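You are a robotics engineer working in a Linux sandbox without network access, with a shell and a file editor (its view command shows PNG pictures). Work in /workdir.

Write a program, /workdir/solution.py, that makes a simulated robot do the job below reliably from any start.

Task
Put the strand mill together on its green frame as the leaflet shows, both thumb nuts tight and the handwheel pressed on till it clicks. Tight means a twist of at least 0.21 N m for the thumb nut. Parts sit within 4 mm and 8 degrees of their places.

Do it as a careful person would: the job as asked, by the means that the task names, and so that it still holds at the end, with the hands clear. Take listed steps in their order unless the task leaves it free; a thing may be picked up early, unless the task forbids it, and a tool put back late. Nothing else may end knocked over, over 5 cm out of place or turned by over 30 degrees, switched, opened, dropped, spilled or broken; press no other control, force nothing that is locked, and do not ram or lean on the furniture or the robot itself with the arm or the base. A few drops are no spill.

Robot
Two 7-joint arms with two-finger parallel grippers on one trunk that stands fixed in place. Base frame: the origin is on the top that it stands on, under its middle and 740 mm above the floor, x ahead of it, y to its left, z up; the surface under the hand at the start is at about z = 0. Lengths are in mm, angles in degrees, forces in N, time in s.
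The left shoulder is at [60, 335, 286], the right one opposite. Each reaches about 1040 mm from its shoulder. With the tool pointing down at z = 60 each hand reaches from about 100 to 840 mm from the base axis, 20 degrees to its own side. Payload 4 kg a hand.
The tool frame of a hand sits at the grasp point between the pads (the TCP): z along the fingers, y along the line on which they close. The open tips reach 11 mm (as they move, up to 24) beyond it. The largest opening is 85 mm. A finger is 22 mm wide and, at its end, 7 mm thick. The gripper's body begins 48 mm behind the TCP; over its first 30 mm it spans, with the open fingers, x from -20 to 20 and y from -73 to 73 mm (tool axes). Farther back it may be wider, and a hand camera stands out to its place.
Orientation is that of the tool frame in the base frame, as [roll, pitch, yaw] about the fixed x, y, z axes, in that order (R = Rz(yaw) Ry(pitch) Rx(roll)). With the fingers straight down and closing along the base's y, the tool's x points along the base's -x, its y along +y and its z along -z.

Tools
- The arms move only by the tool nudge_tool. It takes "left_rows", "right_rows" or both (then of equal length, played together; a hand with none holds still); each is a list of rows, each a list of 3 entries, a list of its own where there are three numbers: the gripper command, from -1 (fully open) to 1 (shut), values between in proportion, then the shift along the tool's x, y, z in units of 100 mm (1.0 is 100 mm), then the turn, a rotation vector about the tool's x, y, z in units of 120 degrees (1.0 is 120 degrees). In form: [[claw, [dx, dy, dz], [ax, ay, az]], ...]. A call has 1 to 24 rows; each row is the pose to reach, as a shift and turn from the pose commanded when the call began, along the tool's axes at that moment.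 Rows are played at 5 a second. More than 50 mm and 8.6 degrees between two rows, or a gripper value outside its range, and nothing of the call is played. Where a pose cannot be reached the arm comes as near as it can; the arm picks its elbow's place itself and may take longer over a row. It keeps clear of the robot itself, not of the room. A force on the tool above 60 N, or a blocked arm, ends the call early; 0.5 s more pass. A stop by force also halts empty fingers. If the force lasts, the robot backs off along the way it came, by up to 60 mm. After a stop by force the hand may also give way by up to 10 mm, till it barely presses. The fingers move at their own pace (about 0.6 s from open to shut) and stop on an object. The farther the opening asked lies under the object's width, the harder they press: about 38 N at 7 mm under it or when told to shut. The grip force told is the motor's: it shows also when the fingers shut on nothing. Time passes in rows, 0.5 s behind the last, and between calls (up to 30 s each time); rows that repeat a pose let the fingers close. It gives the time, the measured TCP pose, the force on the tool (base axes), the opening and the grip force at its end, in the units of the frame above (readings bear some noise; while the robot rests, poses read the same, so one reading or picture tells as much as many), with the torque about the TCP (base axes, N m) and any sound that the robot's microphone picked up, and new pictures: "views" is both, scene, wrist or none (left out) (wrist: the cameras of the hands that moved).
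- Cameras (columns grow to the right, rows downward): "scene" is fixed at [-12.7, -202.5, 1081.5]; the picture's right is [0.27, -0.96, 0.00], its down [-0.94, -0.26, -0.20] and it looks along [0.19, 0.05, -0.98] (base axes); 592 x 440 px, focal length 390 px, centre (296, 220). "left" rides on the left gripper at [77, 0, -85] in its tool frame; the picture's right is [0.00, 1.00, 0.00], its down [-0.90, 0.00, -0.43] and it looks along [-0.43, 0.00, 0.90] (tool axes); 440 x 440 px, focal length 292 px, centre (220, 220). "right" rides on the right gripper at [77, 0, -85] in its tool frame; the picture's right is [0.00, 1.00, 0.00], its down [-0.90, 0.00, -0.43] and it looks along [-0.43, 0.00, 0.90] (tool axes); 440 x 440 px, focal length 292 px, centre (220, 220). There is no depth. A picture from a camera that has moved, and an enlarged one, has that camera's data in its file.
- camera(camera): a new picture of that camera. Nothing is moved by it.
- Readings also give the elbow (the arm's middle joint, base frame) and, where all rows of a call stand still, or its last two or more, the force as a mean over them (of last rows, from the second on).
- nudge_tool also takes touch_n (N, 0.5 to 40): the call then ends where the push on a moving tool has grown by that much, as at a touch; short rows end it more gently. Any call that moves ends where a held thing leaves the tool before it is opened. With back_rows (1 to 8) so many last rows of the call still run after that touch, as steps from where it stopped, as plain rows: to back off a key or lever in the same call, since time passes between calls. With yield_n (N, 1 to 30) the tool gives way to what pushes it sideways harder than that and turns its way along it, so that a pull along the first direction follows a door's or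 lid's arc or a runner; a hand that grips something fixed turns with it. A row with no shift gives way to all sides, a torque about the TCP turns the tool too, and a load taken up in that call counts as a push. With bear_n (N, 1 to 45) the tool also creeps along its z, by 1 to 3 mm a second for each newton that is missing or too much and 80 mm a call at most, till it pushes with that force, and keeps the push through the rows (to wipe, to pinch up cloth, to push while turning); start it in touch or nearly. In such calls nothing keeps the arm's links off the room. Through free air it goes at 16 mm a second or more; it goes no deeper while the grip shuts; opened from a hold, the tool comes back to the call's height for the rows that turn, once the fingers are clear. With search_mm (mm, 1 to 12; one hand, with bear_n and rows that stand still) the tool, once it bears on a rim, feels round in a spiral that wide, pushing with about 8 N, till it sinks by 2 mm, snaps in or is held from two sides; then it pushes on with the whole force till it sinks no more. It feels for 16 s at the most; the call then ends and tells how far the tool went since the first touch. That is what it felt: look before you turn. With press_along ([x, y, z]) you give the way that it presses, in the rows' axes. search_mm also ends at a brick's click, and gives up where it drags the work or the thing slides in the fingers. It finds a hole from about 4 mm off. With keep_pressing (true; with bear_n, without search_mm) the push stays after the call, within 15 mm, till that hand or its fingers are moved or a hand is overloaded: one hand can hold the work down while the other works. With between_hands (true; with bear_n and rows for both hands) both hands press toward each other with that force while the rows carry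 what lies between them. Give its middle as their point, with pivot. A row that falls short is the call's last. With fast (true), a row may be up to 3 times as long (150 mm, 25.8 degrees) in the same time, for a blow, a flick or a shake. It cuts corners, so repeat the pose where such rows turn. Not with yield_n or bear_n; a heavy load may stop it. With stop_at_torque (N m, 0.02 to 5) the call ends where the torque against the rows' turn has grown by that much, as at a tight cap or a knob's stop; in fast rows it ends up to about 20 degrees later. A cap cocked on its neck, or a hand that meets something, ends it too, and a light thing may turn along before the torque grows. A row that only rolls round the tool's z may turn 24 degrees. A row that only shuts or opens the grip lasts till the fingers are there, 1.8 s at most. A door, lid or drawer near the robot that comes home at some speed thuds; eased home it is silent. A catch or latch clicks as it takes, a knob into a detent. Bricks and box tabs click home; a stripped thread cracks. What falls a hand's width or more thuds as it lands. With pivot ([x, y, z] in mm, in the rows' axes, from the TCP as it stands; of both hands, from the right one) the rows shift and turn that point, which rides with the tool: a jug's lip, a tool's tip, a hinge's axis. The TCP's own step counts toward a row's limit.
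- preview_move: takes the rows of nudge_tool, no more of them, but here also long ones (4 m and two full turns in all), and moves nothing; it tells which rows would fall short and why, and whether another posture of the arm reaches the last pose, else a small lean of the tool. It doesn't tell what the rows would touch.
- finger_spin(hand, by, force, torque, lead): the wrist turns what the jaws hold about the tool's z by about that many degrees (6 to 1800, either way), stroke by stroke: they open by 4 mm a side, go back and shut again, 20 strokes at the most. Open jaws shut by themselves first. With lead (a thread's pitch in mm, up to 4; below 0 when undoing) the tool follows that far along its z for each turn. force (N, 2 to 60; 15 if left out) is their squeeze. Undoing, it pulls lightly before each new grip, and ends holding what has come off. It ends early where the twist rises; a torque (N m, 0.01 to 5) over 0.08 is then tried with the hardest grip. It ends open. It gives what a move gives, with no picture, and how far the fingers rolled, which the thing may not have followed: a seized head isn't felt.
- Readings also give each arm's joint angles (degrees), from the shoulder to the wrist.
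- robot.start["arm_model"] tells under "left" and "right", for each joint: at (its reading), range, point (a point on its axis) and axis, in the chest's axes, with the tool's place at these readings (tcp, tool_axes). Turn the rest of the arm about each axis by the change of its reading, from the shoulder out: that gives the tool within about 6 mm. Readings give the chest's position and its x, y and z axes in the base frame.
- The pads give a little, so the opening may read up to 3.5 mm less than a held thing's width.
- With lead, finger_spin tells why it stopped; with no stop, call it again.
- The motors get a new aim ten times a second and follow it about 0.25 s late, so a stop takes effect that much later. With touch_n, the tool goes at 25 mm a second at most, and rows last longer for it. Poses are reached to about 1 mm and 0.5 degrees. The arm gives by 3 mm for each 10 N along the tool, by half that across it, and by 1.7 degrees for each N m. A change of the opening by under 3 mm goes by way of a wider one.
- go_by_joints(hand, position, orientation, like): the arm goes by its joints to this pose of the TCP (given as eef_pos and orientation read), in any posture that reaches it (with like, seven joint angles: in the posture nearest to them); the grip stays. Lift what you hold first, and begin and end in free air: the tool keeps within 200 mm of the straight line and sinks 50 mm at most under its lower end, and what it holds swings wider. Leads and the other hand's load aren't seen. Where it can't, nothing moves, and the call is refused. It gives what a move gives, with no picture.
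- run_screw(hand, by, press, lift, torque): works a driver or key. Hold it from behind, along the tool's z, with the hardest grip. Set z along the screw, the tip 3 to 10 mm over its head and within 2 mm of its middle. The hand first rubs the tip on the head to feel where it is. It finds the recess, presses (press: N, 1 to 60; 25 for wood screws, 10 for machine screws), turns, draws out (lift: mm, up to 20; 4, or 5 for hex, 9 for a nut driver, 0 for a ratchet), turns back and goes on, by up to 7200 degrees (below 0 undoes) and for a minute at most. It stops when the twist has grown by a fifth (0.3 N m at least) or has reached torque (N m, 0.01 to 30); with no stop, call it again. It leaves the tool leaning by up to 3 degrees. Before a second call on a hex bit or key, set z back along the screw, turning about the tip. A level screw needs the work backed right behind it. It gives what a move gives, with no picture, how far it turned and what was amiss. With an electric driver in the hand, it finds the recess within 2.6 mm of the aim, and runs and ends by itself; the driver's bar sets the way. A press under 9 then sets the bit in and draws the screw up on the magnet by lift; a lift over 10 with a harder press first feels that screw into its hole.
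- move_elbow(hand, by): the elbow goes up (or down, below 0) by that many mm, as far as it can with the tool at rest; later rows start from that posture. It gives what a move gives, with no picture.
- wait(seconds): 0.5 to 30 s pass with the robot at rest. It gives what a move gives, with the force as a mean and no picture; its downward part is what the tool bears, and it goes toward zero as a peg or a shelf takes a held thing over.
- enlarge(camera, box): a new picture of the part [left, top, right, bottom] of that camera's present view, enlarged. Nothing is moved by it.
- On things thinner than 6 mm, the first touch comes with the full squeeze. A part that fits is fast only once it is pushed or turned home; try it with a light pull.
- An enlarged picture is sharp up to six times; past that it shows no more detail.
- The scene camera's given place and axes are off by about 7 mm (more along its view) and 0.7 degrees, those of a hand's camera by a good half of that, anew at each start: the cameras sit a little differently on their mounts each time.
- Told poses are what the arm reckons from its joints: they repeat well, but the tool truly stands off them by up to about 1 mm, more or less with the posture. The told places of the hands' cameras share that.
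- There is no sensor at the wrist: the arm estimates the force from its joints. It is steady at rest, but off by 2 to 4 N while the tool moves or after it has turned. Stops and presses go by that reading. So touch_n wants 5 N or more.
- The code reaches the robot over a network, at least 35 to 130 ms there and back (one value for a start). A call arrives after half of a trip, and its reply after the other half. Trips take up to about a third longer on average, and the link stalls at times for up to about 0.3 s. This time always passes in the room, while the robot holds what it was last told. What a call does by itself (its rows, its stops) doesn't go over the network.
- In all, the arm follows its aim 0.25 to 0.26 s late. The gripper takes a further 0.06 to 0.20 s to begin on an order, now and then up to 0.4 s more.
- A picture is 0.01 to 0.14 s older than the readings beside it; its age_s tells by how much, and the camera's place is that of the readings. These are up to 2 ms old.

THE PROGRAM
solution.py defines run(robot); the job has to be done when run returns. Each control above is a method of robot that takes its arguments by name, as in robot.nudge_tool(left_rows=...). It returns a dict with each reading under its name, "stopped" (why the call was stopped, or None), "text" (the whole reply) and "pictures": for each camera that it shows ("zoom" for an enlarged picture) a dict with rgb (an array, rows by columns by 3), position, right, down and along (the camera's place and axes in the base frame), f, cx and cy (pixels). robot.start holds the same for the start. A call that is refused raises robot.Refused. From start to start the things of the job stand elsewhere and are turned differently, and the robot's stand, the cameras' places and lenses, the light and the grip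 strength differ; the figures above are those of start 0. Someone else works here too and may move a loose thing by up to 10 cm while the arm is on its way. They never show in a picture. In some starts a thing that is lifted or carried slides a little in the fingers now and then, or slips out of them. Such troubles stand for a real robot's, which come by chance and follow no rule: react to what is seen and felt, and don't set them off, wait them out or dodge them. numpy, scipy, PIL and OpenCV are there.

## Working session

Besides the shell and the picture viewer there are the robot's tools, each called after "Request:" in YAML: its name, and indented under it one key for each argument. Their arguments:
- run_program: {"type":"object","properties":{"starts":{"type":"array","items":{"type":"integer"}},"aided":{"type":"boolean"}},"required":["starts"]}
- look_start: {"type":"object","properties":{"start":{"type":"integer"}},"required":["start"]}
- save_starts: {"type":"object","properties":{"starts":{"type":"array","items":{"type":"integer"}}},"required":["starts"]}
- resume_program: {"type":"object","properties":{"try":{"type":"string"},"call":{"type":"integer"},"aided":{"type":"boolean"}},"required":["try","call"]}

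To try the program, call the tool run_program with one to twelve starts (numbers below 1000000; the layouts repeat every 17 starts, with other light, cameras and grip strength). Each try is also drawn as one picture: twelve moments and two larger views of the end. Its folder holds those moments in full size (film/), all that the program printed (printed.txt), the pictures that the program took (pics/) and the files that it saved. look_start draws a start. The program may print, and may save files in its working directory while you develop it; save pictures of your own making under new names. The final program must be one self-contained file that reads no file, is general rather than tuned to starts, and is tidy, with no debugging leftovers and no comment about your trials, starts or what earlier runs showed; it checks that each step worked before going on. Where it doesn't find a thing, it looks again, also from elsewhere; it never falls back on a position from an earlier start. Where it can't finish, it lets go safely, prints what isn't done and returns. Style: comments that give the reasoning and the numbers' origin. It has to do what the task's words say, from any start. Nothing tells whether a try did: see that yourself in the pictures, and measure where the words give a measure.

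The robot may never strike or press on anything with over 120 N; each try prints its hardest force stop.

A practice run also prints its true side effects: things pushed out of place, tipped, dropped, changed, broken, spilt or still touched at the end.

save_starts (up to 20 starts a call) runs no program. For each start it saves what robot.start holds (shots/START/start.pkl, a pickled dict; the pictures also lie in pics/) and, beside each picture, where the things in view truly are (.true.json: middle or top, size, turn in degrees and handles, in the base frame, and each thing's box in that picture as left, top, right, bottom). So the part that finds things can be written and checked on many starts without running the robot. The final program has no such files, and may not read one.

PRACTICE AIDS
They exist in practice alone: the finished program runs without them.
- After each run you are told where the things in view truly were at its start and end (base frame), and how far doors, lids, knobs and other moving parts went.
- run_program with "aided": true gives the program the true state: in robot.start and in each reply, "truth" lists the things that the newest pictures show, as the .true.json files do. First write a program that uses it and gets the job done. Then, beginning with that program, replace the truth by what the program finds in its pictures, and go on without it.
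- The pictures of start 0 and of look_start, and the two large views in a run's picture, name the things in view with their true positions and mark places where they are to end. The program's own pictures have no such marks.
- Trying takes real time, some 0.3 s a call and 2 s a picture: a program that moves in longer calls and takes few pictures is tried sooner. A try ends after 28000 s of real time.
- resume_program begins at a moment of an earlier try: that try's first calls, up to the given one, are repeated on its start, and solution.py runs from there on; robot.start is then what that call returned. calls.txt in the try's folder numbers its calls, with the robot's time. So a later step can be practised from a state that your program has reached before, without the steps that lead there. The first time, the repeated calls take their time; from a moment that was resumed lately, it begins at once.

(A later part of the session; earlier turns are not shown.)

```bash
cd /workdir && cat src/10_geometry.py src/20_things.py
```

```text
import collections
import contextlib
import functools
import heapq
import itertools

import cv2
import numpy as np
from scipy.spatial.transform import Rotation

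# ---------------------------------------------------------------------------
# Geometry. Lengths are in mm, angles in degrees, poses are 4 x 4 matrices.
# ---------------------------------------------------------------------------

X, Y, Z = np.eye(3)


def unit(v):
    return v / np.maximum(np.linalg.norm(v, axis=-1, keepdims=True), 1e-9)


def spin(axis, angle):
    """Rotation matrices about a unit axis, for one angle or an array of them."""
    a = np.radians(np.asarray(angle, float))[..., None, None]
    k = np.array([[0, -axis[2], axis[1]], [axis[2], 0, -axis[0]], [-axis[1], axis[0], 0]])
    return np.eye(3) + np.sin(a) * k + (1 - np.cos(a)) * (k @ k)


def pose_of(position=(0, 0, 0), axes=np.eye(3)):
    pose = np.eye(4)
    pose[:3, :3], pose[:3, 3] = axes, position
    return pose


def shift(x=0.0, y=0.0, z=0.0):
    return pose_of((x, y, z))


def turn(axis, angle):
    return pose_of(axes=spin(axis, angle))


def inverse(pose):
    return pose_of(-pose[:3, :3].T @ pose[:3, 3], pose[:3, :3].T)


def apply(pose, points):
    return np.asarray(points) @ pose[:3, :3].T + pose[:3, 3]


def nudged(pose, step):
    """The pose shifted by step[:3] and turned about its own origin by step[3:] (radians)."""
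    return pose_of(pose[:3, 3] + step[:3], Rotation.from_rotvec(step[3:]).as_matrix() @ pose[:3, :3])


def rotvec(pose):
    return Rotation.from_matrix(pose[:3, :3]).as_rotvec(degrees=True)


def between(a, b, share):
    """The pose that share of the straight way from a to b."""
    swing = np.radians(rotvec(b @ inverse(a)))
    return nudged(a, share * np.r_[b[:3, 3] - a[:3, 3], swing])


def gap(a, b):
    """Distance and angle between two poses."""
    return np.linalg.norm(a[:3, 3] - b[:3, 3]), np.linalg.norm(rotvec(inverse(a) @ b))


def angle_between(a, b):
    return np.degrees(np.arccos(np.clip(unit(a) @ unit(b), -1, 1)))


def heading(v):
    return np.degrees(np.arctan2(v[1], v[0]))


class Solid:
    """A box, or a cylinder about its own z, given by its half sizes and its pose."""

    def __init__(self, half, pose, is_round=False):
        self.half, self.pose, self.is_round = np.array(half, float), pose, is_round

    def at(self, pose):
        return Solid(self.half, pose @ self.pose, self.is_round)

    def grown(self, by):
        return Solid(self.half + by, self.pose, self.is_round)

    def hides(self, eye, points, grow):
        """Which points this solid, grown by some mm, covers as seen from the eye."""
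        start = (points - self.pose[:3, 3]) @ self.pose[:3, :3]
        way = (eye - points) @ self.pose[:3, :3] + 1e-9
        half = self.half + grow
        a, b = (-half - start) / way, (half - start) / way
        enter, leave = np.minimum(a, b), np.maximum(a, b)
        if self.is_round:
            square = (way[..., :2] ** 2).sum(-1)
            middle = -(start[..., :2] * way[..., :2]).sum(-1) / square
            spread = middle ** 2 - ((start[..., :2] ** 2).sum(-1) - half[0] ** 2) / square
            spread = np.sign(spread) * np.sqrt(np.abs(spread))
            enter[..., :2], leave[..., :2] = (middle - spread)[..., None], (middle + spread)[..., None]
        return np.maximum(enter.max(-1), 0) < np.minimum(leave.min(-1), 1)

    def skin(self, spacing):
        """Points spread over the surface."""
        ticks = [np.linspace(-1, 1, int(np.ceil(2 * h / spacing)) + 1) for h in self.half]
        grid = np.stack(np.meshgrid(*ticks), -1).reshape(-1, 3)
        grid = grid[np.abs(grid).max(1) > 0.999]
        if self.is_round:
            grid[:, :2] = unit(grid[:, :2]) * np.abs(grid[:, :2]).max(1, keepdims=True)
        return apply(self.pose, grid * self.half)


def cuboid(xs, ys, zs):
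    """A box between these limits."""
    low, high = np.array([xs, ys, zs], float).T
    return Solid(np.abs(high - low) / 2, pose_of((low + high) / 2))


def axes_along(z, x_near):
    """Right-handed axes with this z, and x as near to x_near as it can be."""
    y = unit(np.cross(z, x_near))
    return np.column_stack([np.cross(y, unit(z)), y, unit(z)])


def rod(a, b, radius):
    """A cylinder from a to b."""
    a, b = np.array(a, float), np.array(b, float)
    axes = axes_along(b - a, np.eye(3)[np.abs(b - a).argmin()])
    return Solid((radius, radius, np.linalg.norm(b - a) / 2), pose_of((a + b) / 2, axes), True)


class Obstacles:
    """Many solids, stacked for quick distance queries."""

    def __init__(self, solids):
        self.centre = np.array([s.pose[:3, 3] for s in solids])
        self.axes = np.array([s.pose[:3, :3] for s in solids])
        self.half = np.array([s.half for s in solids])
        self.is_round = np.array([s.is_round for s in solids])

    def distances(self, points, which=slice(None)):
        """Signed distance of each point (columns) from each solid (rows)."""
        local = np.abs(self.axes[which].swapaxes(1, 2) @ (points.T - self.centre[which, :, None]))
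        is_round = self.is_round[which]
        local[is_round, 0] = np.linalg.norm(local[is_round, :2], axis=1)
        local[is_round, 1] = 0
        out = local - self.half[which, :, None]
        return np.linalg.norm(np.maximum(out, 0), axis=1) + np.minimum(out.max(1), 0)

    def room(self, points, enough):
        """The distance of each point from the nearest solid, up to what is enough."""
        middle = points.mean(0, keepdims=True)
        near = self.distances(middle)[:, 0] < np.linalg.norm(points - middle, axis=1).max() + enough
        return self.distances(points, near).min(0, initial=enough)

    def clearance(self, points, enough=30.0):
        return self.room(points, enough).min()


class Shape:
    """What a thing looks like: its solids, and samples along its edges.

    An edge sample has a core point, a tangent, the normals of the two faces that meet there and
    the radius by which the edge is rounded. The side of a cylinder is an edge without faces.
    """

    def __init__(self, spacing):
        self.spacing = spacing
        self.solids = []
        self.samples = np.zeros((0, 13))

    def edge(self, points, tangent, face_a, face_b, radius=0.0):
        columns = [np.broadcast_to(c, points.shape) for c in (tangent, face_a, face_b)]
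        core = points - radius * (columns[1] + columns[2])
        self.samples = np.vstack([self.samples, np.column_stack([core, *columns, np.full(len(core), radius)])])

    def line(self, a, b, face_a, face_b, radius=0.0):
        a, b = np.array(a, float), np.array(b, float)
        count = max(1, round(np.linalg.norm(b - a) / self.spacing))
        self.edge(a + (np.arange(count)[:, None] + 0.5) / count * (b - a), unit(b - a), face_a, face_b, radius)

    def rim(self, centre, face, radius, wall=0, rounding=0.0, keep=None):
        """A circular edge of a flat face; its wall looks outward (1), inward (-1) or is unseen (0)."""
        count = max(10, round(2 * np.pi * radius / self.spacing))
        out = spin(face, (np.arange(count) + 0.5) * 360 / count) @ np.roll(face, 1)
        if keep:
            out = out[keep(centre + radius * out)]
        self.edge(centre + radius * out, np.cross(face, out), face, wall * out if wall else face, rounding)

    def box(self, centre, size, rounding=0.0, foot=True):
        """A box; without its foot edges where it grows out of a face of its own colour."""
        centre, half = np.array(centre, float), np.array(size) / 2
        self.solids.append(Solid(half, pose_of(centre)))
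        for along, sign_a, sign_b in itertools.product((X, Y, Z), (-1, 1), (-1, 1)):
            a, b = sign_a * np.roll(along, 1), sign_b * np.roll(along, 2)
            if foot or (a + b)[2] >= 0:
                self.line(centre + (a + b - along) * half, centre + (a + b + along) * half, a, b, rounding)

    def cylinder(self, a, b, radius, rims=(True, True), rounding=0.0):
        a, b = np.array(a, float), np.array(b, float)
        axis, none = unit(b - a), np.zeros(3)
        self.solids.append(rod(a, b, radius))
        self.line(a, b, none, none, radius)
        self.line(b, a, none, none, radius)
        for wanted, centre, face in zip(rims, (a, b), (-axis, axis)):
            if wanted:
                self.rim(centre, face, radius, 1, rounding)

    def outline(self, eye, stride=1):
        """Edge points, their tangents and which of them show from an eye (or from each of many eyes)."""
        core, tangent, a, b, radius = np.split(self.samples[::stride], [3, 6, 9, 12], axis=1)
        eye = eye[..., None, :]
        sight = unit(eye - core)
        seen_a, seen_b = (sight * a).sum(-1) > 0.03, (sight * b).sum(-1) > 0.03
        side = unit(np.cross(tangent, sight))
        side = np.where((side * (a + b)).sum(-1, keepdims=True) < 0, -side, side)
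        points = core + radius * np.where((seen_a & seen_b)[..., None], unit(a + b), side)
        shown = seen_a | seen_b | ~a.any(1)
        for solid in self.solids:
            shown &= ~solid.hides(eye, points, -0.7)
        return points, tangent, shown

    def at(self, pose):
        return [solid.at(pose) for solid in self.solids]


# ---------------------------------------------------------------------------
# The mill. Sizes are those of the kit, measured with the hand cameras. Each part
# has the axes that it has in the finished mill: x away from the robot, y along
# the rollers (the handwheel is at -y), z up.
# ---------------------------------------------------------------------------

POST_X, POST_Y = 24.0, 70.0     # the four posts stand at (+-POST_X, +-POST_Y)
POST_TOP = 120.4                # of the two threaded posts; the plain ones are 13 mm shorter
PEDESTAL_TOP = 34.0
BEARING_HEIGHT, SPACER_HEIGHT, PLATE_THICKNESS, NUT_HEIGHT = 15.0, 31.0, 6.0, 15.0
LOWER_AXLE = PEDESTAL_TOP + BEARING_HEIGHT
UPPER_AXLE = LOWER_AXLE + SPACER_HEIGHT
PLATE_SEAT = UPPER_AXLE + BEARING_HEIGHT
THREAD_LENGTH, THREAD_PITCH = 8.0, 1.25     # what a nut has to travel once it has slipped over a post's plain end
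BOARD_TOP = 10.0                # of the frame's base and of both wooden boards
BASE_SIZE = np.array([109.3, 198.8])


def frame_shape():
    """Origin: on the table under the middle."""
    shape = Shape(3.0)
    shape.box((0, 0, 5.4), (*BASE_SIZE, 9.2), 1.5)
    for side in (-1, 1):
        y = side * POST_Y
        shape.box((0, y, 21.85), (69.7, 19.3, 23.7), 1.3, foot=False)
        for x, top, taper, tip in ((-side * POST_X, POST_TOP, 1, 3.0), (side * POST_X, POST_TOP - 13, 6, 1.8)):
            shape.cylinder((x, y, PEDESTAL_TOP), (x, y, top - taper), 3.9, (False, False))
            shape.solids.append(rod((x, y, top - taper), (x, y, top), tip))
            shape.rim(np.array([x, y, top]), Z, tip)
        for x in (-45, 45):
            shape.rim(np.array([x, side * 90, 12.6]), Z, 4.05)      # bolt heads
    return shape


def block_shape(height, grooved):
    """A 66 x 18 block with two holes, and a half-round groove in the faces (+-1 in z) named."""
    shape, groove, top = Shape(1.6), 6.7, height / 2
    shape.solids.append(cuboid((-9, 9), (-9, 9), [face * (top - groove * (face in grooved)) for face in (-1, 1)]))
    for end in (-1, 1):
        shape.solids.append(cuboid((end * groove, end * 33), (-9, 9), (-top, top)))
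        for face in (-1, 1):
            z, inner = face * top, end * groove * (face in grooved)
            shape.line((end * 33, face * 9, -top), (end * 33, face * 9, top), end * X, face * Y)
            shape.line((end * 33, -9, z), (end * 33, 9, z), end * X, face * Z)
            shape.rim(np.array([end * POST_X, 0, z]), face * Z, 4.75)
            for side in (-1, 1):
                shape.line((end * 33, side * 9, z), (inner, side * 9, z), side * Y, face * Z)
            if face in grooved:
                shape.line((inner, -9, z), (inner, 9, z), face * Z, face * Z)
                shape.rim(np.array([0, end * 9, z]), end * Y, groove, -1, keep=lambda p: np.abs(p[:, 2]) < top - 0.5)
    return shape


def roller_shape(stub_end):
    """Eight ribs of 30 mm on a 12 mm axle that ends at y = 82 and -stub_end. Origin: amid the ribs."""
    shape = Shape(3.0)
    shape.cylinder((0, 59, 0), (0, 82, 0), 5.9, (False, True), 0.8)
    shape.cylinder((0, -stub_end, 0), (0, -59, 0), 5.9, (True, False), 0.8)
    shape.solids.append(rod((0, -59, 0), (0, 59, 0), 12))
    limits = [-58.7] + [15 * k + side * 3.5 for k in range(-3, 4) for side in (-1, 1)] + [58.7]
    for a, b in zip(limits[::2], limits[1::2]):
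        shape.cylinder((0, a, 0), (0, b, 0), 15)
    return shape


def plate_shape():
    """Origin: the middle of the underside."""
    shape = Shape(2.5)
    shape.box((0, 0, PLATE_THICKNESS / 2), (66, 164, PLATE_THICKNESS))
    shape.box((0, 0, 17.5), (13.5, 49.5, 23), 2.0)      # the handle
    for x, y in itertools.product((-POST_X, POST_X), (-POST_Y, POST_Y)):
        shape.rim(np.array([x, y, PLATE_THICKNESS]), Z, 4.8)
    return shape


def nut_shape():
    """A 28 mm head on a 16 mm boss. Origin: the middle of the top face."""
    shape = Shape(1.3)
    shape.cylinder((0, 0, -10.3), (0, 0, 0), 13.7, rounding=0.7)
    shape.cylinder((0, 0, -NUT_HEIGHT), (0, 0, -10.3), 7.95, (True, False))
    shape.rim(np.zeros(3), Z, 4.3)
    shape.rim(-NUT_HEIGHT * Z, -Z, 5.3)
    return shape


def wheel_shape():
    """A 56 x 16 disc with its bore towards +y and the crank low on the other side. Origin: its middle."""
    shape = Shape(2.0)
    shape.cylinder((0, -8, 0), (0, 8, 0), 28, rounding=1.5)
    shape.cylinder((0, -30, -17.6), (0, -16, -17.6), 5.8, (True, False), 1.5)
    return shape


class Kind:
    """A sort of part.

    colours: the classes its pixels can fall in. rests: (roll, pitch) in which it can lie.
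    pinches: (point, closing direction, width) where two pads can hold it. bites: how far the
    fingertips may reach past that point, the best first. twins: turns that leave it looking the
    same. axis: the direction about which any turn does. sure: the share of its edges that a picture
    has to confirm; round, shiny surfaces mirror the table and so lose some of their outline.
    marks: (solid, colours, whether it has them) where edges alone don't tell it from another kind.
    """

    def __init__(self, name, count, shape, colours, rests, pinches, bites, twins=(), axis=None, sure=0.83, marks=()):
        self.name, self.count, self.shape, self.colours = name, count, shape, colours
        self.pinches, self.bites, self.axis, self.sure, self.marks = pinches, bites, axis, sure, marks
        self.rests = [spin(Y, pitch) @ spin(X, roll) for roll, pitch in rests]
        self.twins = [np.eye(4), *twins]
        self.skin = np.vstack([solid.skin(9.0) for solid in shape.solids])
        self.middle = (self.skin.min(0) + self.skin.max(0)) / 2
        self.radius = np.linalg.norm(self.skin - self.middle, axis=1).max()

    def flat_rests(self):
        """The axes in which it lies still on a level surface."""
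        return [rest for rest in self.rests if np.abs(rest[2]).max() > 0.999]

    def odd_rests(self):
        """All other ways up, about 15 degrees apart: a part that has fallen may lean on anything."""
        rests = list(self.rests)
        for pitch, roll in itertools.product(sorted(range(-90, 91, 15), key=abs), range(0, 360, 15)):
            rest = spin(Y, pitch) @ spin(X, roll)
            if np.ptp(self.skin @ rest[2]) < 90 and all(self.tip_over(rest, other) > 12 for other in rests):
                rests.append(rest)
        return rests[len(self.rests):]

    def tip_over(self, a, b):
        """The angle by which it has to be tipped to get from axes a to axes b; turning about the upright is free."""
        if self.axis is not None:
            return min(abs(angle_between(a[2, :3], self.axis) - angle_between(b[2, :3] @ twin[:3, :3], self.axis))
                       for twin in self.twins)
        return min(angle_between(a[2, :3], b[2, :3] @ twin[:3, :3]) for twin in self.twins)

    def rolled(self, pose, x_near):
        """A round part turned about its axis, so that its x comes as near to this direction as it can."""
        if self.axis is None:
            return pose
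        x_near = x_near @ pose[:3, :3]
        return pose @ turn(self.axis, np.degrees(np.arctan2(np.cross(X, x_near) @ self.axis, x_near[0])))

    def nearest_twin(self, pose, other):
        """Of all poses in which it looks just as in this one, the one most like the other."""
        return min((self.rolled(pose @ twin, other[:3, 0]) for twin in self.twins), key=lambda twin: gap(twin, other)[1])

    def tidied(self, pose):
        """A measured pose made level if it is so within 1.5 mm; a round part gets a level x axis."""
        axes = pose[:3, :3]
        if self.axis is not None:
            axes = self.rolled(pose, np.cross(axes @ self.axis, Z))[:3, :3]
        up = np.round(axes[2])
        if up @ up == 1 and np.radians(angle_between(axes[2], up)) * self.radius < 1.5:
            axes = Rotation.from_rotvec(np.cross(axes @ up, Z)).as_matrix() @ axes
        return pose_of(apply(pose, self.middle) - axes @ self.middle, axes)


def block_pinches():
    return [((x, 0, 0), Y, 18.0) for x in (0, -3, 3, -16, 16)] + [((0, 0, 0), X, 66.0)]


def round_pinches(point, axis, width, angles):
    return [(point, spin(axis, angle) @ X, width) for angle in angles]


LEANS = (0, -12, 12, -24, 24)   # a block may lie with one end up on a board or on the frame
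BRASS, GREY = ("brass", "pale"), ("black", "pale")     # brass glares white under a lamp
FRAME = frame_shape()
BEARING = Kind("brass bearing block", 4, block_shape(BEARING_HEIGHT, (1,)), BRASS,
               [(roll, lean) for roll in (0, 90, 180) for lean in LEANS],
               block_pinches() + [((x, 0, 0), Z, BEARING_HEIGHT) for x in (-16, 16)], (5, 3, 0, -2), [turn(Z, 180)])
SPACER = Kind("black spacer block", 2, block_shape(SPACER_HEIGHT, (-1, 1)), GREY,
              [(roll, lean) for roll in (0, 90) for lean in LEANS] + [(0, 90)],
              block_pinches() + [((0, 0, 0), Z, SPACER_HEIGHT)], (6, 1, -2, -5), [turn(axis, 180) for axis in (Z, X, Y)])
# The pads span two ribs of a roller when they are centred on a groove.
ROLLER_PINCHES = [pinch for y in (0, -15, 15, -30, 30) for pinch in round_pinches((0, y, 0), Y, 30.0, (0, -15, 15, -30, 30))]
# The white roller is lighter than wood all over. The silver one mirrors the darker room, and has the long stub.
RIBS, LONG_STUB = rod((0, -59, 0), (0, 59, 0), 12), rod((0, -96, 0), (0, -87, 0), 2.5)
SILVER = Kind("silver roller", 1, roller_shape(100), GREY, [(0, 0)], ROLLER_PINCHES, (11, 8, 5),
              axis=Y, sure=0.62, marks=[(RIBS, ("white",), False), (LONG_STUB, GREY, True)])
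WHITE = Kind("white roller", 1, roller_shape(82), ("pale",), [(0, 0)], ROLLER_PINCHES, (11, 8, 5),
             [turn(Z, 180)], axis=Y, sure=0.62, marks=[(RIBS, ("white",), True)])
PLATE = Kind("top plate", 1, plate_shape(), GREY, [(0, 0)],
             [((0, 0, 18), X, 14.0), ((0, 0, 18), Y, 50.0)], (9, 6, 3), [turn(Z, 180)])
NUT = Kind("thumb nut", 2, nut_shape(), BRASS, [(roll, 0) for roll in (0, 22, 44, 67, 90, 155, 180)],
           round_pinches((0, 0, -5.3), Z, 28.0, range(0, 180, 15)), (7, 4, 2), axis=Z, sure=0.8)
# The wheel is held 4 mm towards its crank, which keeps the 22 mm fingers off the blocks.
WHEEL = Kind("handwheel", 1, wheel_shape(), ("red",), [(0, 0), (-90, 0), (119, 0)],
             round_pinches((0, -4, 0), Y, 56.0, range(-90, 90, 15)), (12, 9, 5, 0, -3), sure=0.72)
KINDS = (BEARING, SPACER, SILVER, WHITE, PLATE, NUT, WHEEL)


class Seat:
    """A part's place in the mill, in the frame's axes.

    lead: the shifts from that place through which the part comes in. lean: how far the tool may
    lean from upright there. turns: other ways round in which the part may sit, with their cost.
    """

    def __init__(self, name, kind, place, lead, lean, turns=()):
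        self.name, self.kind, self.place, self.lead, self.lean = name, kind, place, lead, lean
        self.turns = [(cost, twin @ other) for twin in kind.twins for cost, other in [(0, np.eye(4)), *turns]]
        self.part, self.done = None, False

    def ways(self, frame):
        """Each way in, as (cost, the part's poses from where it hovers to where it sits)."""
        return [(cost, [frame @ shift(*step) @ self.place @ turned for step in [*self.lead, (0, 0, 0)]])
                for cost, turned in self.turns]


def leaflet_steps():
    """The seats in the order of the leaflet's pictures 2 to 9."""

    def stacked(name, kind, place, lean=20, turns=()):
        # It hovers with its underside 12 mm over the tall posts.
        return Seat(name, kind, place, [(0, 0, POST_TOP + 12 - apply(place, kind.skin)[:, 2].min())], lean, turns)

    def pair(name, kind, height, roll=0):
        return [stacked(f"{side} {name}", kind, shift(0, y, height) @ turn(X, roll)) for side, y in sides]

    sides = (("left", POST_Y), ("right", -POST_Y))
    rolls = [(0, turn(Y, roll)) for roll in (-15, 15, -30, 30)]
    return [*pair("lower bearing block", BEARING, PEDESTAL_TOP + BEARING_HEIGHT / 2),
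            stacked("silver roller", SILVER, shift(z=LOWER_AXLE), turns=rolls),
            *pair("spacer block", SPACER, LOWER_AXLE + SPACER_HEIGHT / 2),
            stacked("white roller", WHITE, shift(z=UPPER_AXLE), turns=rolls),
            *pair("upper bearing block", BEARING, UPPER_AXLE + BEARING_HEIGHT / 2, roll=180),
            stacked("top plate", PLATE, shift(z=PLATE_SEAT)),
            *[stacked(f"{side} thumb nut", NUT, shift(-np.sign(y) * POST_X, y, PLATE_SEAT + PLATE_THICKNESS + NUT_HEIGHT),
                      lean=10, turns=[(0, turn(Z, yaw)) for yaw in range(30, 360, 30)]) for side, y in sides],
            Seat("handwheel", WHEEL, shift(0, -95, LOWER_AXLE), [(0, -20, 75), (0, -20, 0)], 50,
                 [(abs(roll) / 2, turn(Y, roll)) for roll in range(-165, 181, 15) if roll])]
```

```bash
cd /workdir && cat src/30_vision.py
```

```text
# ---------------------------------------------------------------------------
# Seeing. Metal takes any colour from its surroundings, so colour only proposes
# places; what a thing is and how it lies is decided by fitting its edges.
# ---------------------------------------------------------------------------

class View:
    """A picture, the pose of its camera (x right, y down, z along) and the solids in front of it."""

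    def __init__(self, picture, told, mount, covers):
        self.rgb = np.asarray(picture["rgb"])
        self.f, self.centre = picture["f"], np.array([picture["cx"], picture["cy"]]) - 0.5
        self.told, self.pose = told, told @ mount
        self.covers = list(covers)
        self.smooth = cv2.GaussianBlur(self.rgb.astype(np.float32), (0, 0), 0.9)

    @property
    def eye(self):
        return self.pose[:3, 3]

    def project(self, points):
        local = (points - self.eye) @ self.pose[:3, :3]
        return self.centre + self.f * local[..., :2] / np.maximum(local[..., 2:], 1)

    def rays(self, pixels):
        flat = (np.asarray(pixels) - self.centre) / self.f
        return np.concatenate([flat, np.ones_like(flat[..., :1])], -1) @ self.pose[:3, :3].T

    def on_plane(self, pixels, height):
        rays = self.rays(pixels)
        return self.eye + rays * (height - self.eye[2]) / np.minimum(rays[..., 2:], -1e-3)

    def shows(self, points, others=()):
        pixels = self.project(points)
        shown = ((pixels > 3) & (pixels < np.array(self.rgb.shape[1::-1]) - 4)).all(-1)
        for solid in [*self.covers, *others]:
            shown &= ~solid.hides(self.eye, points, 0.8)
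        return shown


def sample(image, pixels):
    pixels = pixels.astype(np.float32)
    return cv2.remap(image, pixels[..., 0], pixels[..., 1], cv2.INTER_LINEAR, borderMode=cv2.BORDER_REPLICATE)


def match_edges(shape, pose, view, reach, others=()):
    """Look up to reach mm across each visible edge of the model for an edge in the picture.

    Gives the model points, the directions in which they were compared, how many mm the picture's
    edge lies that way, and how distinct it is (0 where there is none, up to 1).
    """
    points, tangents, shown = shape.outline(apply(inverse(pose), view.eye))
    points, tangents = apply(pose, points[shown]), tangents[shown] @ pose[:3, :3].T
    across = np.cross(tangents, unit(points - view.eye))
    shown = view.shows(points, others) & (np.linalg.norm(across, axis=1) > 0.3)
    points, tangents, across = points[shown], tangents[shown], unit(across[shown])
    if not len(points):
        return points, across, np.zeros(0), np.zeros(0)
    pixels = view.project(points)
    along = unit(view.project(points + tangents) - pixels)
    normal = along[:, ::-1] * [1, -1]
    scale = ((view.project(points + across) - pixels) * normal).sum(1)
    span = max(reach * np.abs(scale).mean(), 1.5)
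    steps = np.arange(-np.ceil(span) - 2, np.ceil(span) + 3)
    line = pixels[:, None] + steps[:, None] * normal[:, None]
    profile = sum(sample(view.smooth, line + k * along[:, None]) for k in (-2, 0, 2)) / 3
    slope = np.linalg.norm(profile[:, 2:] - profile[:, :-2], axis=2) / 2
    before, here, after = slope[:, :-2], slope[:, 1:-1], slope[:, 2:]
    # Grain and wood figure stay under 2.5 grey levels a pixel; glints must not outvote plain edges.
    strength = np.where((here >= before) & (here > after) & (here > 2.5), here / (here + 8), 0)
    best = np.arange(len(points)), (strength * np.exp(-(steps[2:-2] / span) ** 2)).argmax(1)
    bend = np.minimum(before[best] - 2 * here[best] + after[best], -1e-3)
    offset = steps[2:-2][best[1]] + np.clip((before[best] - after[best]) / (2 * bend), -0.5, 0.5)
    return points, across, offset / scale, strength[best]


def edge_weights(offset, strength, reach):
    return strength / (1 + (offset / (0.3 * reach)) ** 2)


def levers(points, across, origin):
    """How far each point moves across its edge for a shift, and for a turn about the origin."""
    return np.hstack([across, np.cross(points - origin, across)])


EDGE_NOISE = 0.5    # mm for one sample; more than the scatter, since neighbours err alike


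def stiffness(slack):
    """Weights that hold a pose to within (mm, mm, mm, degrees, degrees, degrees)."""
    return np.diag(1 / np.r_[slack[:3], np.radians(slack[3:])] ** 2)


def fit(shape, pose, views, reach, slack, axes=np.eye(3), others=()):
    """Move a shape till its edges lie on those in the views. The slack counts along the given axes."""
    basis = np.kron(np.eye(2), axes)
    prior, moved = basis @ stiffness(slack) @ basis.T, np.zeros(6)
    for span in np.r_[reach, np.geomspace(reach, 1.0, 7), 1.0]:
        normal, pull = prior.copy(), -prior @ moved
        for view in views:
            points, across, offset, strength = match_edges(shape, pose, view, span, others)
            rates = levers(points, across, pose[:3, 3])
            weight = edge_weights(offset, strength, span) / (EDGE_NOISE * span) ** 2
            normal += rates.T @ (rates * weight[:, None])
            pull += rates.T @ (weight * offset)
        step = np.linalg.solve(normal, pull)
        pose, moved = nudged(pose, step), moved + step
    return pose


def agreement(shape, pose, view, others=()):
    """How many mm of the shape's visible edges the picture confirms, and how many it does not."""
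    points, across, offset, strength = match_edges(shape, pose, view, 1.0, others)
    if not len(points):
        return 0.0, 1.0
    mm_per_pixel = np.linalg.norm(pose[:3, 3] - view.eye) / view.f
    flat = view.project(points) * mm_per_pixel
    # Samples that crowd together in the picture share their say.
    crowd = np.maximum(0, 1 - np.linalg.norm(flat[:, None] - flat, axis=2) / shape.spacing).sum(1)
    hit = (strength > 0) & (np.abs(offset) < max(0.45, mm_per_pixel))
    return shape.spacing * (hit / crowd).sum(), shape.spacing * (~hit / crowd).sum()


def share_seen(shape, pose, view, others=()):
    confirmed, missing = agreement(shape, pose, view, others)
    return confirmed / (confirmed + missing)


def frame_planes(frame, view, reach):
    """The frame's edge points that a view shows, the planes through the eye on which it has them, and their weights.

    The frame has many parallel edges that a fit may mix up, so it starts from several places within reach.
    """
    starts = [pose_of(view.pose[:3, :2] @ offset) @ frame for offset in itertools.product((-reach, 0, reach), repeat=2)]
    fits = [fit(FRAME, start, [view], reach, (reach,) * 3 + (reach / 15,) * 2 + (reach / 3,)) for start in starts]
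    share, own = max(((share_seen(FRAME, pose, view), pose) for pose in fits), key=lambda match: match[0])
    points, across, offset, strength = match_edges(FRAME, own, view, 1.0)
    sight = points - view.eye
    planes = unit(across - offset[:, None] * sight / (sight ** 2).sum(1, keepdims=True))
    weight = edge_weights(offset, strength, 1.0) / EDGE_NOISE ** 2 * (share > 0.6)
    return apply(inverse(own), points), planes @ view.pose[:3, :3], weight


def fit_mount(frame, views):
    """Where the frame stands as one arm has it, and how that arm's camera truly sits, from views from all sides.

    Each view may also be off by what the arm misjudges of its own pose (0.5 mm, 0.1 degrees).
    """
    slacks = [(30, 30, 0.3, 0.1, 0.1, 10), (4, 4, 5, 0.6, 0.6, 0.6)] + [(0.5,) * 3 + (0.1,) * 3] * len(views)
    prior = np.diag(np.concatenate([np.diag(stiffness(slack)) for slack in slacks]))
    moved = np.zeros((len(slacks), 6))
    for reach in (6, 3, 1.5):
        normal, pull = prior.copy(), -prior @ moved.ravel()
        for k, view in enumerate(views, 2):
            view.pose = view.told @ nudged(np.eye(4), moved[1])
            points, planes, weight = frame_planes(nudged(frame, moved[0]), view, reach)
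            camera = nudged(view.pose, moved[k])
            points, across = apply(nudged(frame, moved[0]), points), planes @ camera[:3, :3].T
            rates = np.zeros((len(points), len(slacks), 6))
            rates[:, 0] = levers(points, across, frame[:3, 3])
            rates[:, k] = -levers(points, across, camera[:3, 3])
            rates[:, 1] = rates[:, k] @ np.kron(np.eye(2), camera[:3, :3])
            rates = rates.reshape(len(points), moved.size)
            normal += rates.T @ (rates * weight[:, None])
            pull += rates.T @ (weight * ((camera[:3, 3] - points) * across).sum(1))
        moved += np.linalg.solve(normal, pull).reshape(-1, 6)
    return nudged(frame, moved[0]), nudged(np.eye(4), moved[1])


def colour_classes(view):
    """Masks of the picture's pixels by colour, judged against the table's own wood in this light."""
    logs = np.log(view.smooth + 6)
    tint = np.diff(logs, axis=2)        # log(green / red), log(blue / green)
    woody = (np.abs(tint - [-0.32, -0.5]) < [0.22, 0.3]).all(2) & (view.smooth[..., 0] > 50)
    wood, light = (np.median(tint[woody], 0), np.median(logs[woody, 1])) if woody.any() else (np.array([-0.25, -0.37]), 4.8)
    depth = tint @ wood / (wood @ wood)             # 1 for wood, 0 for grey
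    hue = tint @ unit(wood[::-1] * [-1, 1])         # 0 for wood, more for yellow and green, less for red
    green = (tint[..., 0] > 0.1) & (tint[..., 1] < -0.07)
    red = (hue < -0.2) & (tint[..., 1] > -0.35)
    grey = (depth < 0.45) & ~green & ~red
    brass = ((hue > 0.12) & (depth > 0.7) | (depth > 1.75)) & ~green & ~red
    dark = logs[..., 1] < light - 0.35
    return {"green": green, "red": red, "brass": brass, "black": grey & dark, "pale": grey & ~dark,
            "white": grey & (logs[..., 1] > light + 0.15), "wood": ~(green | red | brass | grey)}


def coloured(classes, names):
    return np.any([classes[name] for name in names], 0)


def silhouette(view, solids, grow=0.0):
    """Mask of the pixels that these solids take up."""
    mask = np.zeros(view.rgb.shape[:2], np.uint8)
    for solid in solids:
        points = solid.grown(grow).skin(np.clip(solid.half.min() / 2, 6, 40) + grow / 2)
        points = points[apply(inverse(view.pose), points)[:, 2] > 10]
        if len(points) > 2:
            cv2.fillConvexPoly(mask, cv2.convexHull(view.project(points).round().astype(np.int32)), 1)
    return mask > 0


def rough_poses(kind, rests, view, own_colour, point, floor, spread):
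    """The best matches of a kind that lies in one of the rests on a floor of that height, within spread mm of a point."""
    cell = np.clip(kind.radius / 32, 0.8, 1.4)      # mm; fine enough for a roller's ribs
    zoom = np.linalg.norm(point - view.eye) / view.f / cell
    small, own_colour = (cv2.resize(image.astype(np.float32), None, fx=zoom, fy=zoom, interpolation=cv2.INTER_AREA)
                         for image in (view.smooth, own_colour))
    gx, gy = (cv2.Sobel(small, -1, *order, scale=1 / 8) for order in ((1, 0), (0, 1)))
    xx, xy, yy = (gx * gx).sum(2), (gx * gy).sum(2), (gy * gy).sum(2)
    slope, direction = np.sqrt(xx + yy), np.arctan2(2 * xy, xx - yy) / 2
    reach, bins = int(spread / cell), 12
    # One layer for each direction of edge and one for colour. A plain surface, or another colour, counts against.
    layers = [cv2.GaussianBlur(slope / (slope + 10) * np.cos(direction - k * np.pi / bins) ** 6, (0, 0), 0.7)
              for k in range(bins)] + [0.25 * own_colour]
    layers = np.pad(np.array(layers, np.float32), ((0, 0), (reach, reach), (reach, reach))) - 0.15
    windows = np.lib.stride_tricks.sliding_window_view(layers, (2 * reach + 1,) * 2, (1, 2))
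    stride = max(1, round(2.2 * cell / kind.shape.spacing))
    body = kind.skin[::1 + len(kind.skin) // 40] - kind.middle

    def tally(layer, pixels, weights):
        u, v = np.clip(np.round((pixels + 0.5) * zoom - 0.5).astype(int), 0, np.array(small.shape[1::-1]) - 1).T
        return np.tensordot(weights.astype(np.float32), windows[layer, v, u], 1)

    found = []
    for rest in rests:
        height = floor - ((kind.skin - kind.middle) @ rest[2]).min()
        centre = view.on_plane(view.project(point), height)
        upright_round = kind.axis is not None and abs(rest[2] @ kind.axis) > 0.99
        # One step in yaw moves the part's ends by three cells.
        axes = spin(Z, np.arange(0, 1 if upright_round else 360, np.degrees(3 * cell / kind.radius))) @ rest
        points, tangents, shown = kind.shape.outline((view.eye - centre) @ axes + kind.middle, stride)
        best = []
        for turned, own, seen in zip(axes, points, shown):
            own = (own[seen] - kind.middle) @ turned.T + centre
            pixels = view.project(own)
            way = view.project(own + tangents[seen] @ turned.T) - pixels
            lengths = np.linalg.norm(way, axis=1)
            score = (tally(np.round(np.arctan2(way[:, 0], -way[:, 1]) / np.pi * bins).astype(int) % bins, pixels, lengths)
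                     + tally(bins, view.project(body @ turned.T + centre), np.full(len(body), lengths.sum() / len(body))))
            offset = (np.array(np.unravel_index(score.argmax(), score.shape))[::-1] - reach) / zoom
            place = view.on_plane(view.project(centre) + offset, height)
            best.append((score.max(), pose_of(place - turned @ kind.middle, turned)))
        best.sort(key=lambda match: -match[0])
        # The runner-up that points another way is kept too: ends and sides are easily mixed up.
        found += best[:1] + [match for match in best if gap(match[1], best[0][1])[1] > 60][:1]
    return [pose for _, pose in sorted(found, key=lambda match: -match[0])[:10]]


LOOSE = (10, 10, 6, 8, 8, 8)    # slack for a part of which only a rough pose is known


def identify(view, point, floor, kinds, spread, others, misses):
    """The kind and pose of the part near a point, or None if none of these kinds lies there.

    misses: how often it has been looked for in vain. It may then lie oddly or in shade, so more is tried and less is asked.
    """
    classes = colour_classes(view)
    foreign = ~(classes["wood"] | classes["green"])
    hidden, leeway = silhouette(view, view.covers), 0.03 * min(misses, 5)

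    def share(mask, region):
        return (mask & region & ~hidden).sum() / max((region & ~hidden).sum(), 1)

    def judged(kind, pose):
        """(score, whether it is good enough, kind, pose)"""
        confirmed, missing = agreement(kind.shape, pose, view, others)
        inside = silhouette(view, kind.shape.at(pose))
        filled = share(coloured(classes, kind.colours), inside)
        spilt = share(foreign, silhouette(view, kind.shape.at(pose), 4) & ~inside)
        marked = all((share(coloured(classes, names), silhouette(view, [solid.at(pose)])) > 0.72) == wanted
                     for solid, names, wanted in kind.marks)
        good = marked and filled > 0.4 and confirmed > max((kind.sure - leeway) * (confirmed + missing), 4 * kind.radius)
        trace("hypothesis", kind.name, pose, confirmed, missing, filled, spilt, marked)
        return (confirmed - missing) * filled * (1 - spilt / 2) * (1 if marked else 0.5), good, kind, pose

    matches = [judged(kind, fit(kind.shape, pose, [view], 2.5, LOOSE, others=others))
               for kind in kinds for rests in ([kind.rests, kind.odd_rests] if misses else [kind.rests])
               for pose in rough_poses(kind, rests, view, coloured(classes, kind.colours), point, floor, spread)]
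    _, _, kind, pose = max(matches, key=lambda match: match[0])
    # Turned end for end or upside down on the spot, it differs only in what tells the two ways apart.
    flips = [pose] + [pose @ turn(axis, 180) for axis in (X, Z)]
    if kind is WHEEL:       # that is its crank, which may stand anywhere round the disc
        flips = [flip @ turn(Y, roll) for flip in flips[:2] for roll in range(0, 360, 3)]
    _, good, kind, pose = max((judged(kind, flip) for flip in flips), key=lambda match: match[0])
    # What a finger or the picture's border cuts off could be just that.
    return (kind, pose) if good and view.shows(apply(pose, kind.skin)).mean() > 0.97 - 2 * leeway else None


def triangulate(kind, poses, views):
    """One pose from those found in several views; each is trusted across its line of sight, but little along it."""
    first, normal, pull = poses[0] @ pose_of(kind.middle), np.zeros((6, 6)), np.zeros(6)
    for pose, view in zip(poses, views):
        pose = kind.nearest_twin(pose, poses[0]) @ pose_of(kind.middle)
        basis = np.kron(np.eye(2), axes_along(pose[:3, 3] - view.eye, X))
        weight = basis @ stiffness((0.7, 0.7, 2.0, 1.5, 1.5, 0.4)) @ basis.T
        normal += weight
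        pull += weight @ np.r_[pose[:3, 3] - first[:3, 3], np.radians(rotvec(pose @ inverse(first)))]
    return nudged(first, np.linalg.solve(normal, pull)) @ pose_of(-kind.middle)


class Map:
    """The table top from above, in cells of 3 mm, pieced together from views (rows: x, columns: y)."""

    CELL = 3.0
    GRID = np.stack(np.meshgrid(np.arange(-120, 720, CELL), np.arange(-900, 960, CELL), [0.0], indexing="ij"), -1)[:, :, 0]

    def __init__(self, views, height):
        pixels = [view.project(self.GRID + height * Z) for view in views]
        seen = [cv2.remap((~silhouette(view, view.covers, 4)).astype(np.float32), p.astype(np.float32), None,
                          cv2.INTER_NEAREST) for view, p in zip(views, pixels)]
        count = np.maximum(sum(seen), 1)
        classes = [colour_classes(view) for view in views]
        self.share = {name: sum(s * sample(own[name].astype(np.float32), p) for own, p, s in zip(classes, pixels, seen)) / count
                      for name in classes[0]}
        # Sharp steps, per direction in steps of 10 degrees; the wood's figure is soft and drops out.
        self.steps = np.zeros((18, *count.shape), np.float32)
        for view, p, s in zip(views, pixels, seen):
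            logs = np.log(sample(view.smooth, p) + 6)
            gx, gy = np.gradient(logs - cv2.GaussianBlur(logs, (0, 0), 1.5), axis=(0, 1))
            for k, way in enumerate(spin(Z, np.arange(0, 180, 10)) @ X):
                step = np.linalg.norm(gx * way[0] + gy * way[1], axis=2) - np.linalg.norm(gy * way[0] - gx * way[1], axis=2)
                self.steps[k] += cv2.erode(s, np.ones((5, 5))) * step / (np.abs(step) + 0.04) / count

    def best_place(self, terms, yaws, near=None, within=np.inf):
        """The level pose with the best score. terms(yaw) gives (layer, weight, x limits, y limits) of patches."""
        allowed = True if near is None else np.linalg.norm((self.GRID - near)[..., :2], axis=2) < within
        best, best_score = None, -np.inf
        for yaw in yaws:
            score = 0
            for layer, weight, xs, ys in terms(yaw):
                corners = np.array([(xs[i], ys[j]) for i, j in ((0, 0), (0, 1), (1, 1), (1, 0))]) @ spin(Z, yaw)[:2, :2].T
                half = int(np.abs(corners).max() / self.CELL) + 2
                patch = np.zeros((2 * half + 1,) * 2, np.float32)
                cv2.fillConvexPoly(patch, (corners[:, ::-1] / self.CELL + half).round().astype(np.int32), 1)
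                score = score + cv2.filter2D(layer, -1, weight * patch / patch.sum(), borderType=cv2.BORDER_CONSTANT)
            score = np.where(allowed, score, -np.inf)
            if score.max() > best_score:
                best, best_score = pose_of(self.GRID.reshape(-1, 3)[score.argmax()], spin(Z, yaw)), score.max()
        return best, best_score

    def find_frame(self):
        """The green rectangle with wood before and behind it; its front is the side towards the robot."""
        (x, y), green = BASE_SIZE / 2, self.share["green"]
        pose, score = self.best_place(lambda _: [(green, 2, (-x, x), (-y, y)), (green, -2, (-x - 20, x + 20), (-y - 20, y + 20))],
                                      range(-90, 90, 3))
        trace("frame", pose, score)
        return pose if score > 0.4 else None

    def find_leaflet(self, frame):
        """The middle of the 420 mm line where the white card meets the wood, behind the frame."""
        card = self.share["pale"] + self.share["black"] - self.share["wood"]
        pose, score = self.best_place(lambda _: [(card, 1, (0, 15), (-210, 210)), (card, -0.7, (-15, 0), (-210, 210)),
                                                 (card, -0.15, (-6, 6), (213, 240)), (card, -0.15, (-6, 6), (-240, -213))],
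                                      range(-36, 37, 2), frame[:3, 3] + 230 * X, 250)
        trace("leaflet", pose, score)
        return pose if score > 0.8 else None

    def find_board(self, size, near):
        """A wooden board on the wooden table, by the sharp steps along its four sides."""
        x, y = np.array(size) / 2

        def sides(yaw):
            ends, flanks = self.steps[round(yaw / 10) % 18], self.steps[round(yaw / 10 + 9) % 18]
            return [term for s in (-1, 1) for term in ((ends, 1, (s * x, s * x), (-y, y)), (flanks, 1, (-x, x), (s * y, s * y)))]

        pose, score = self.best_place(sides, np.arange(-45, 45, 1.5), near, 170)
        trace("board", pose, score)
        return pose
```

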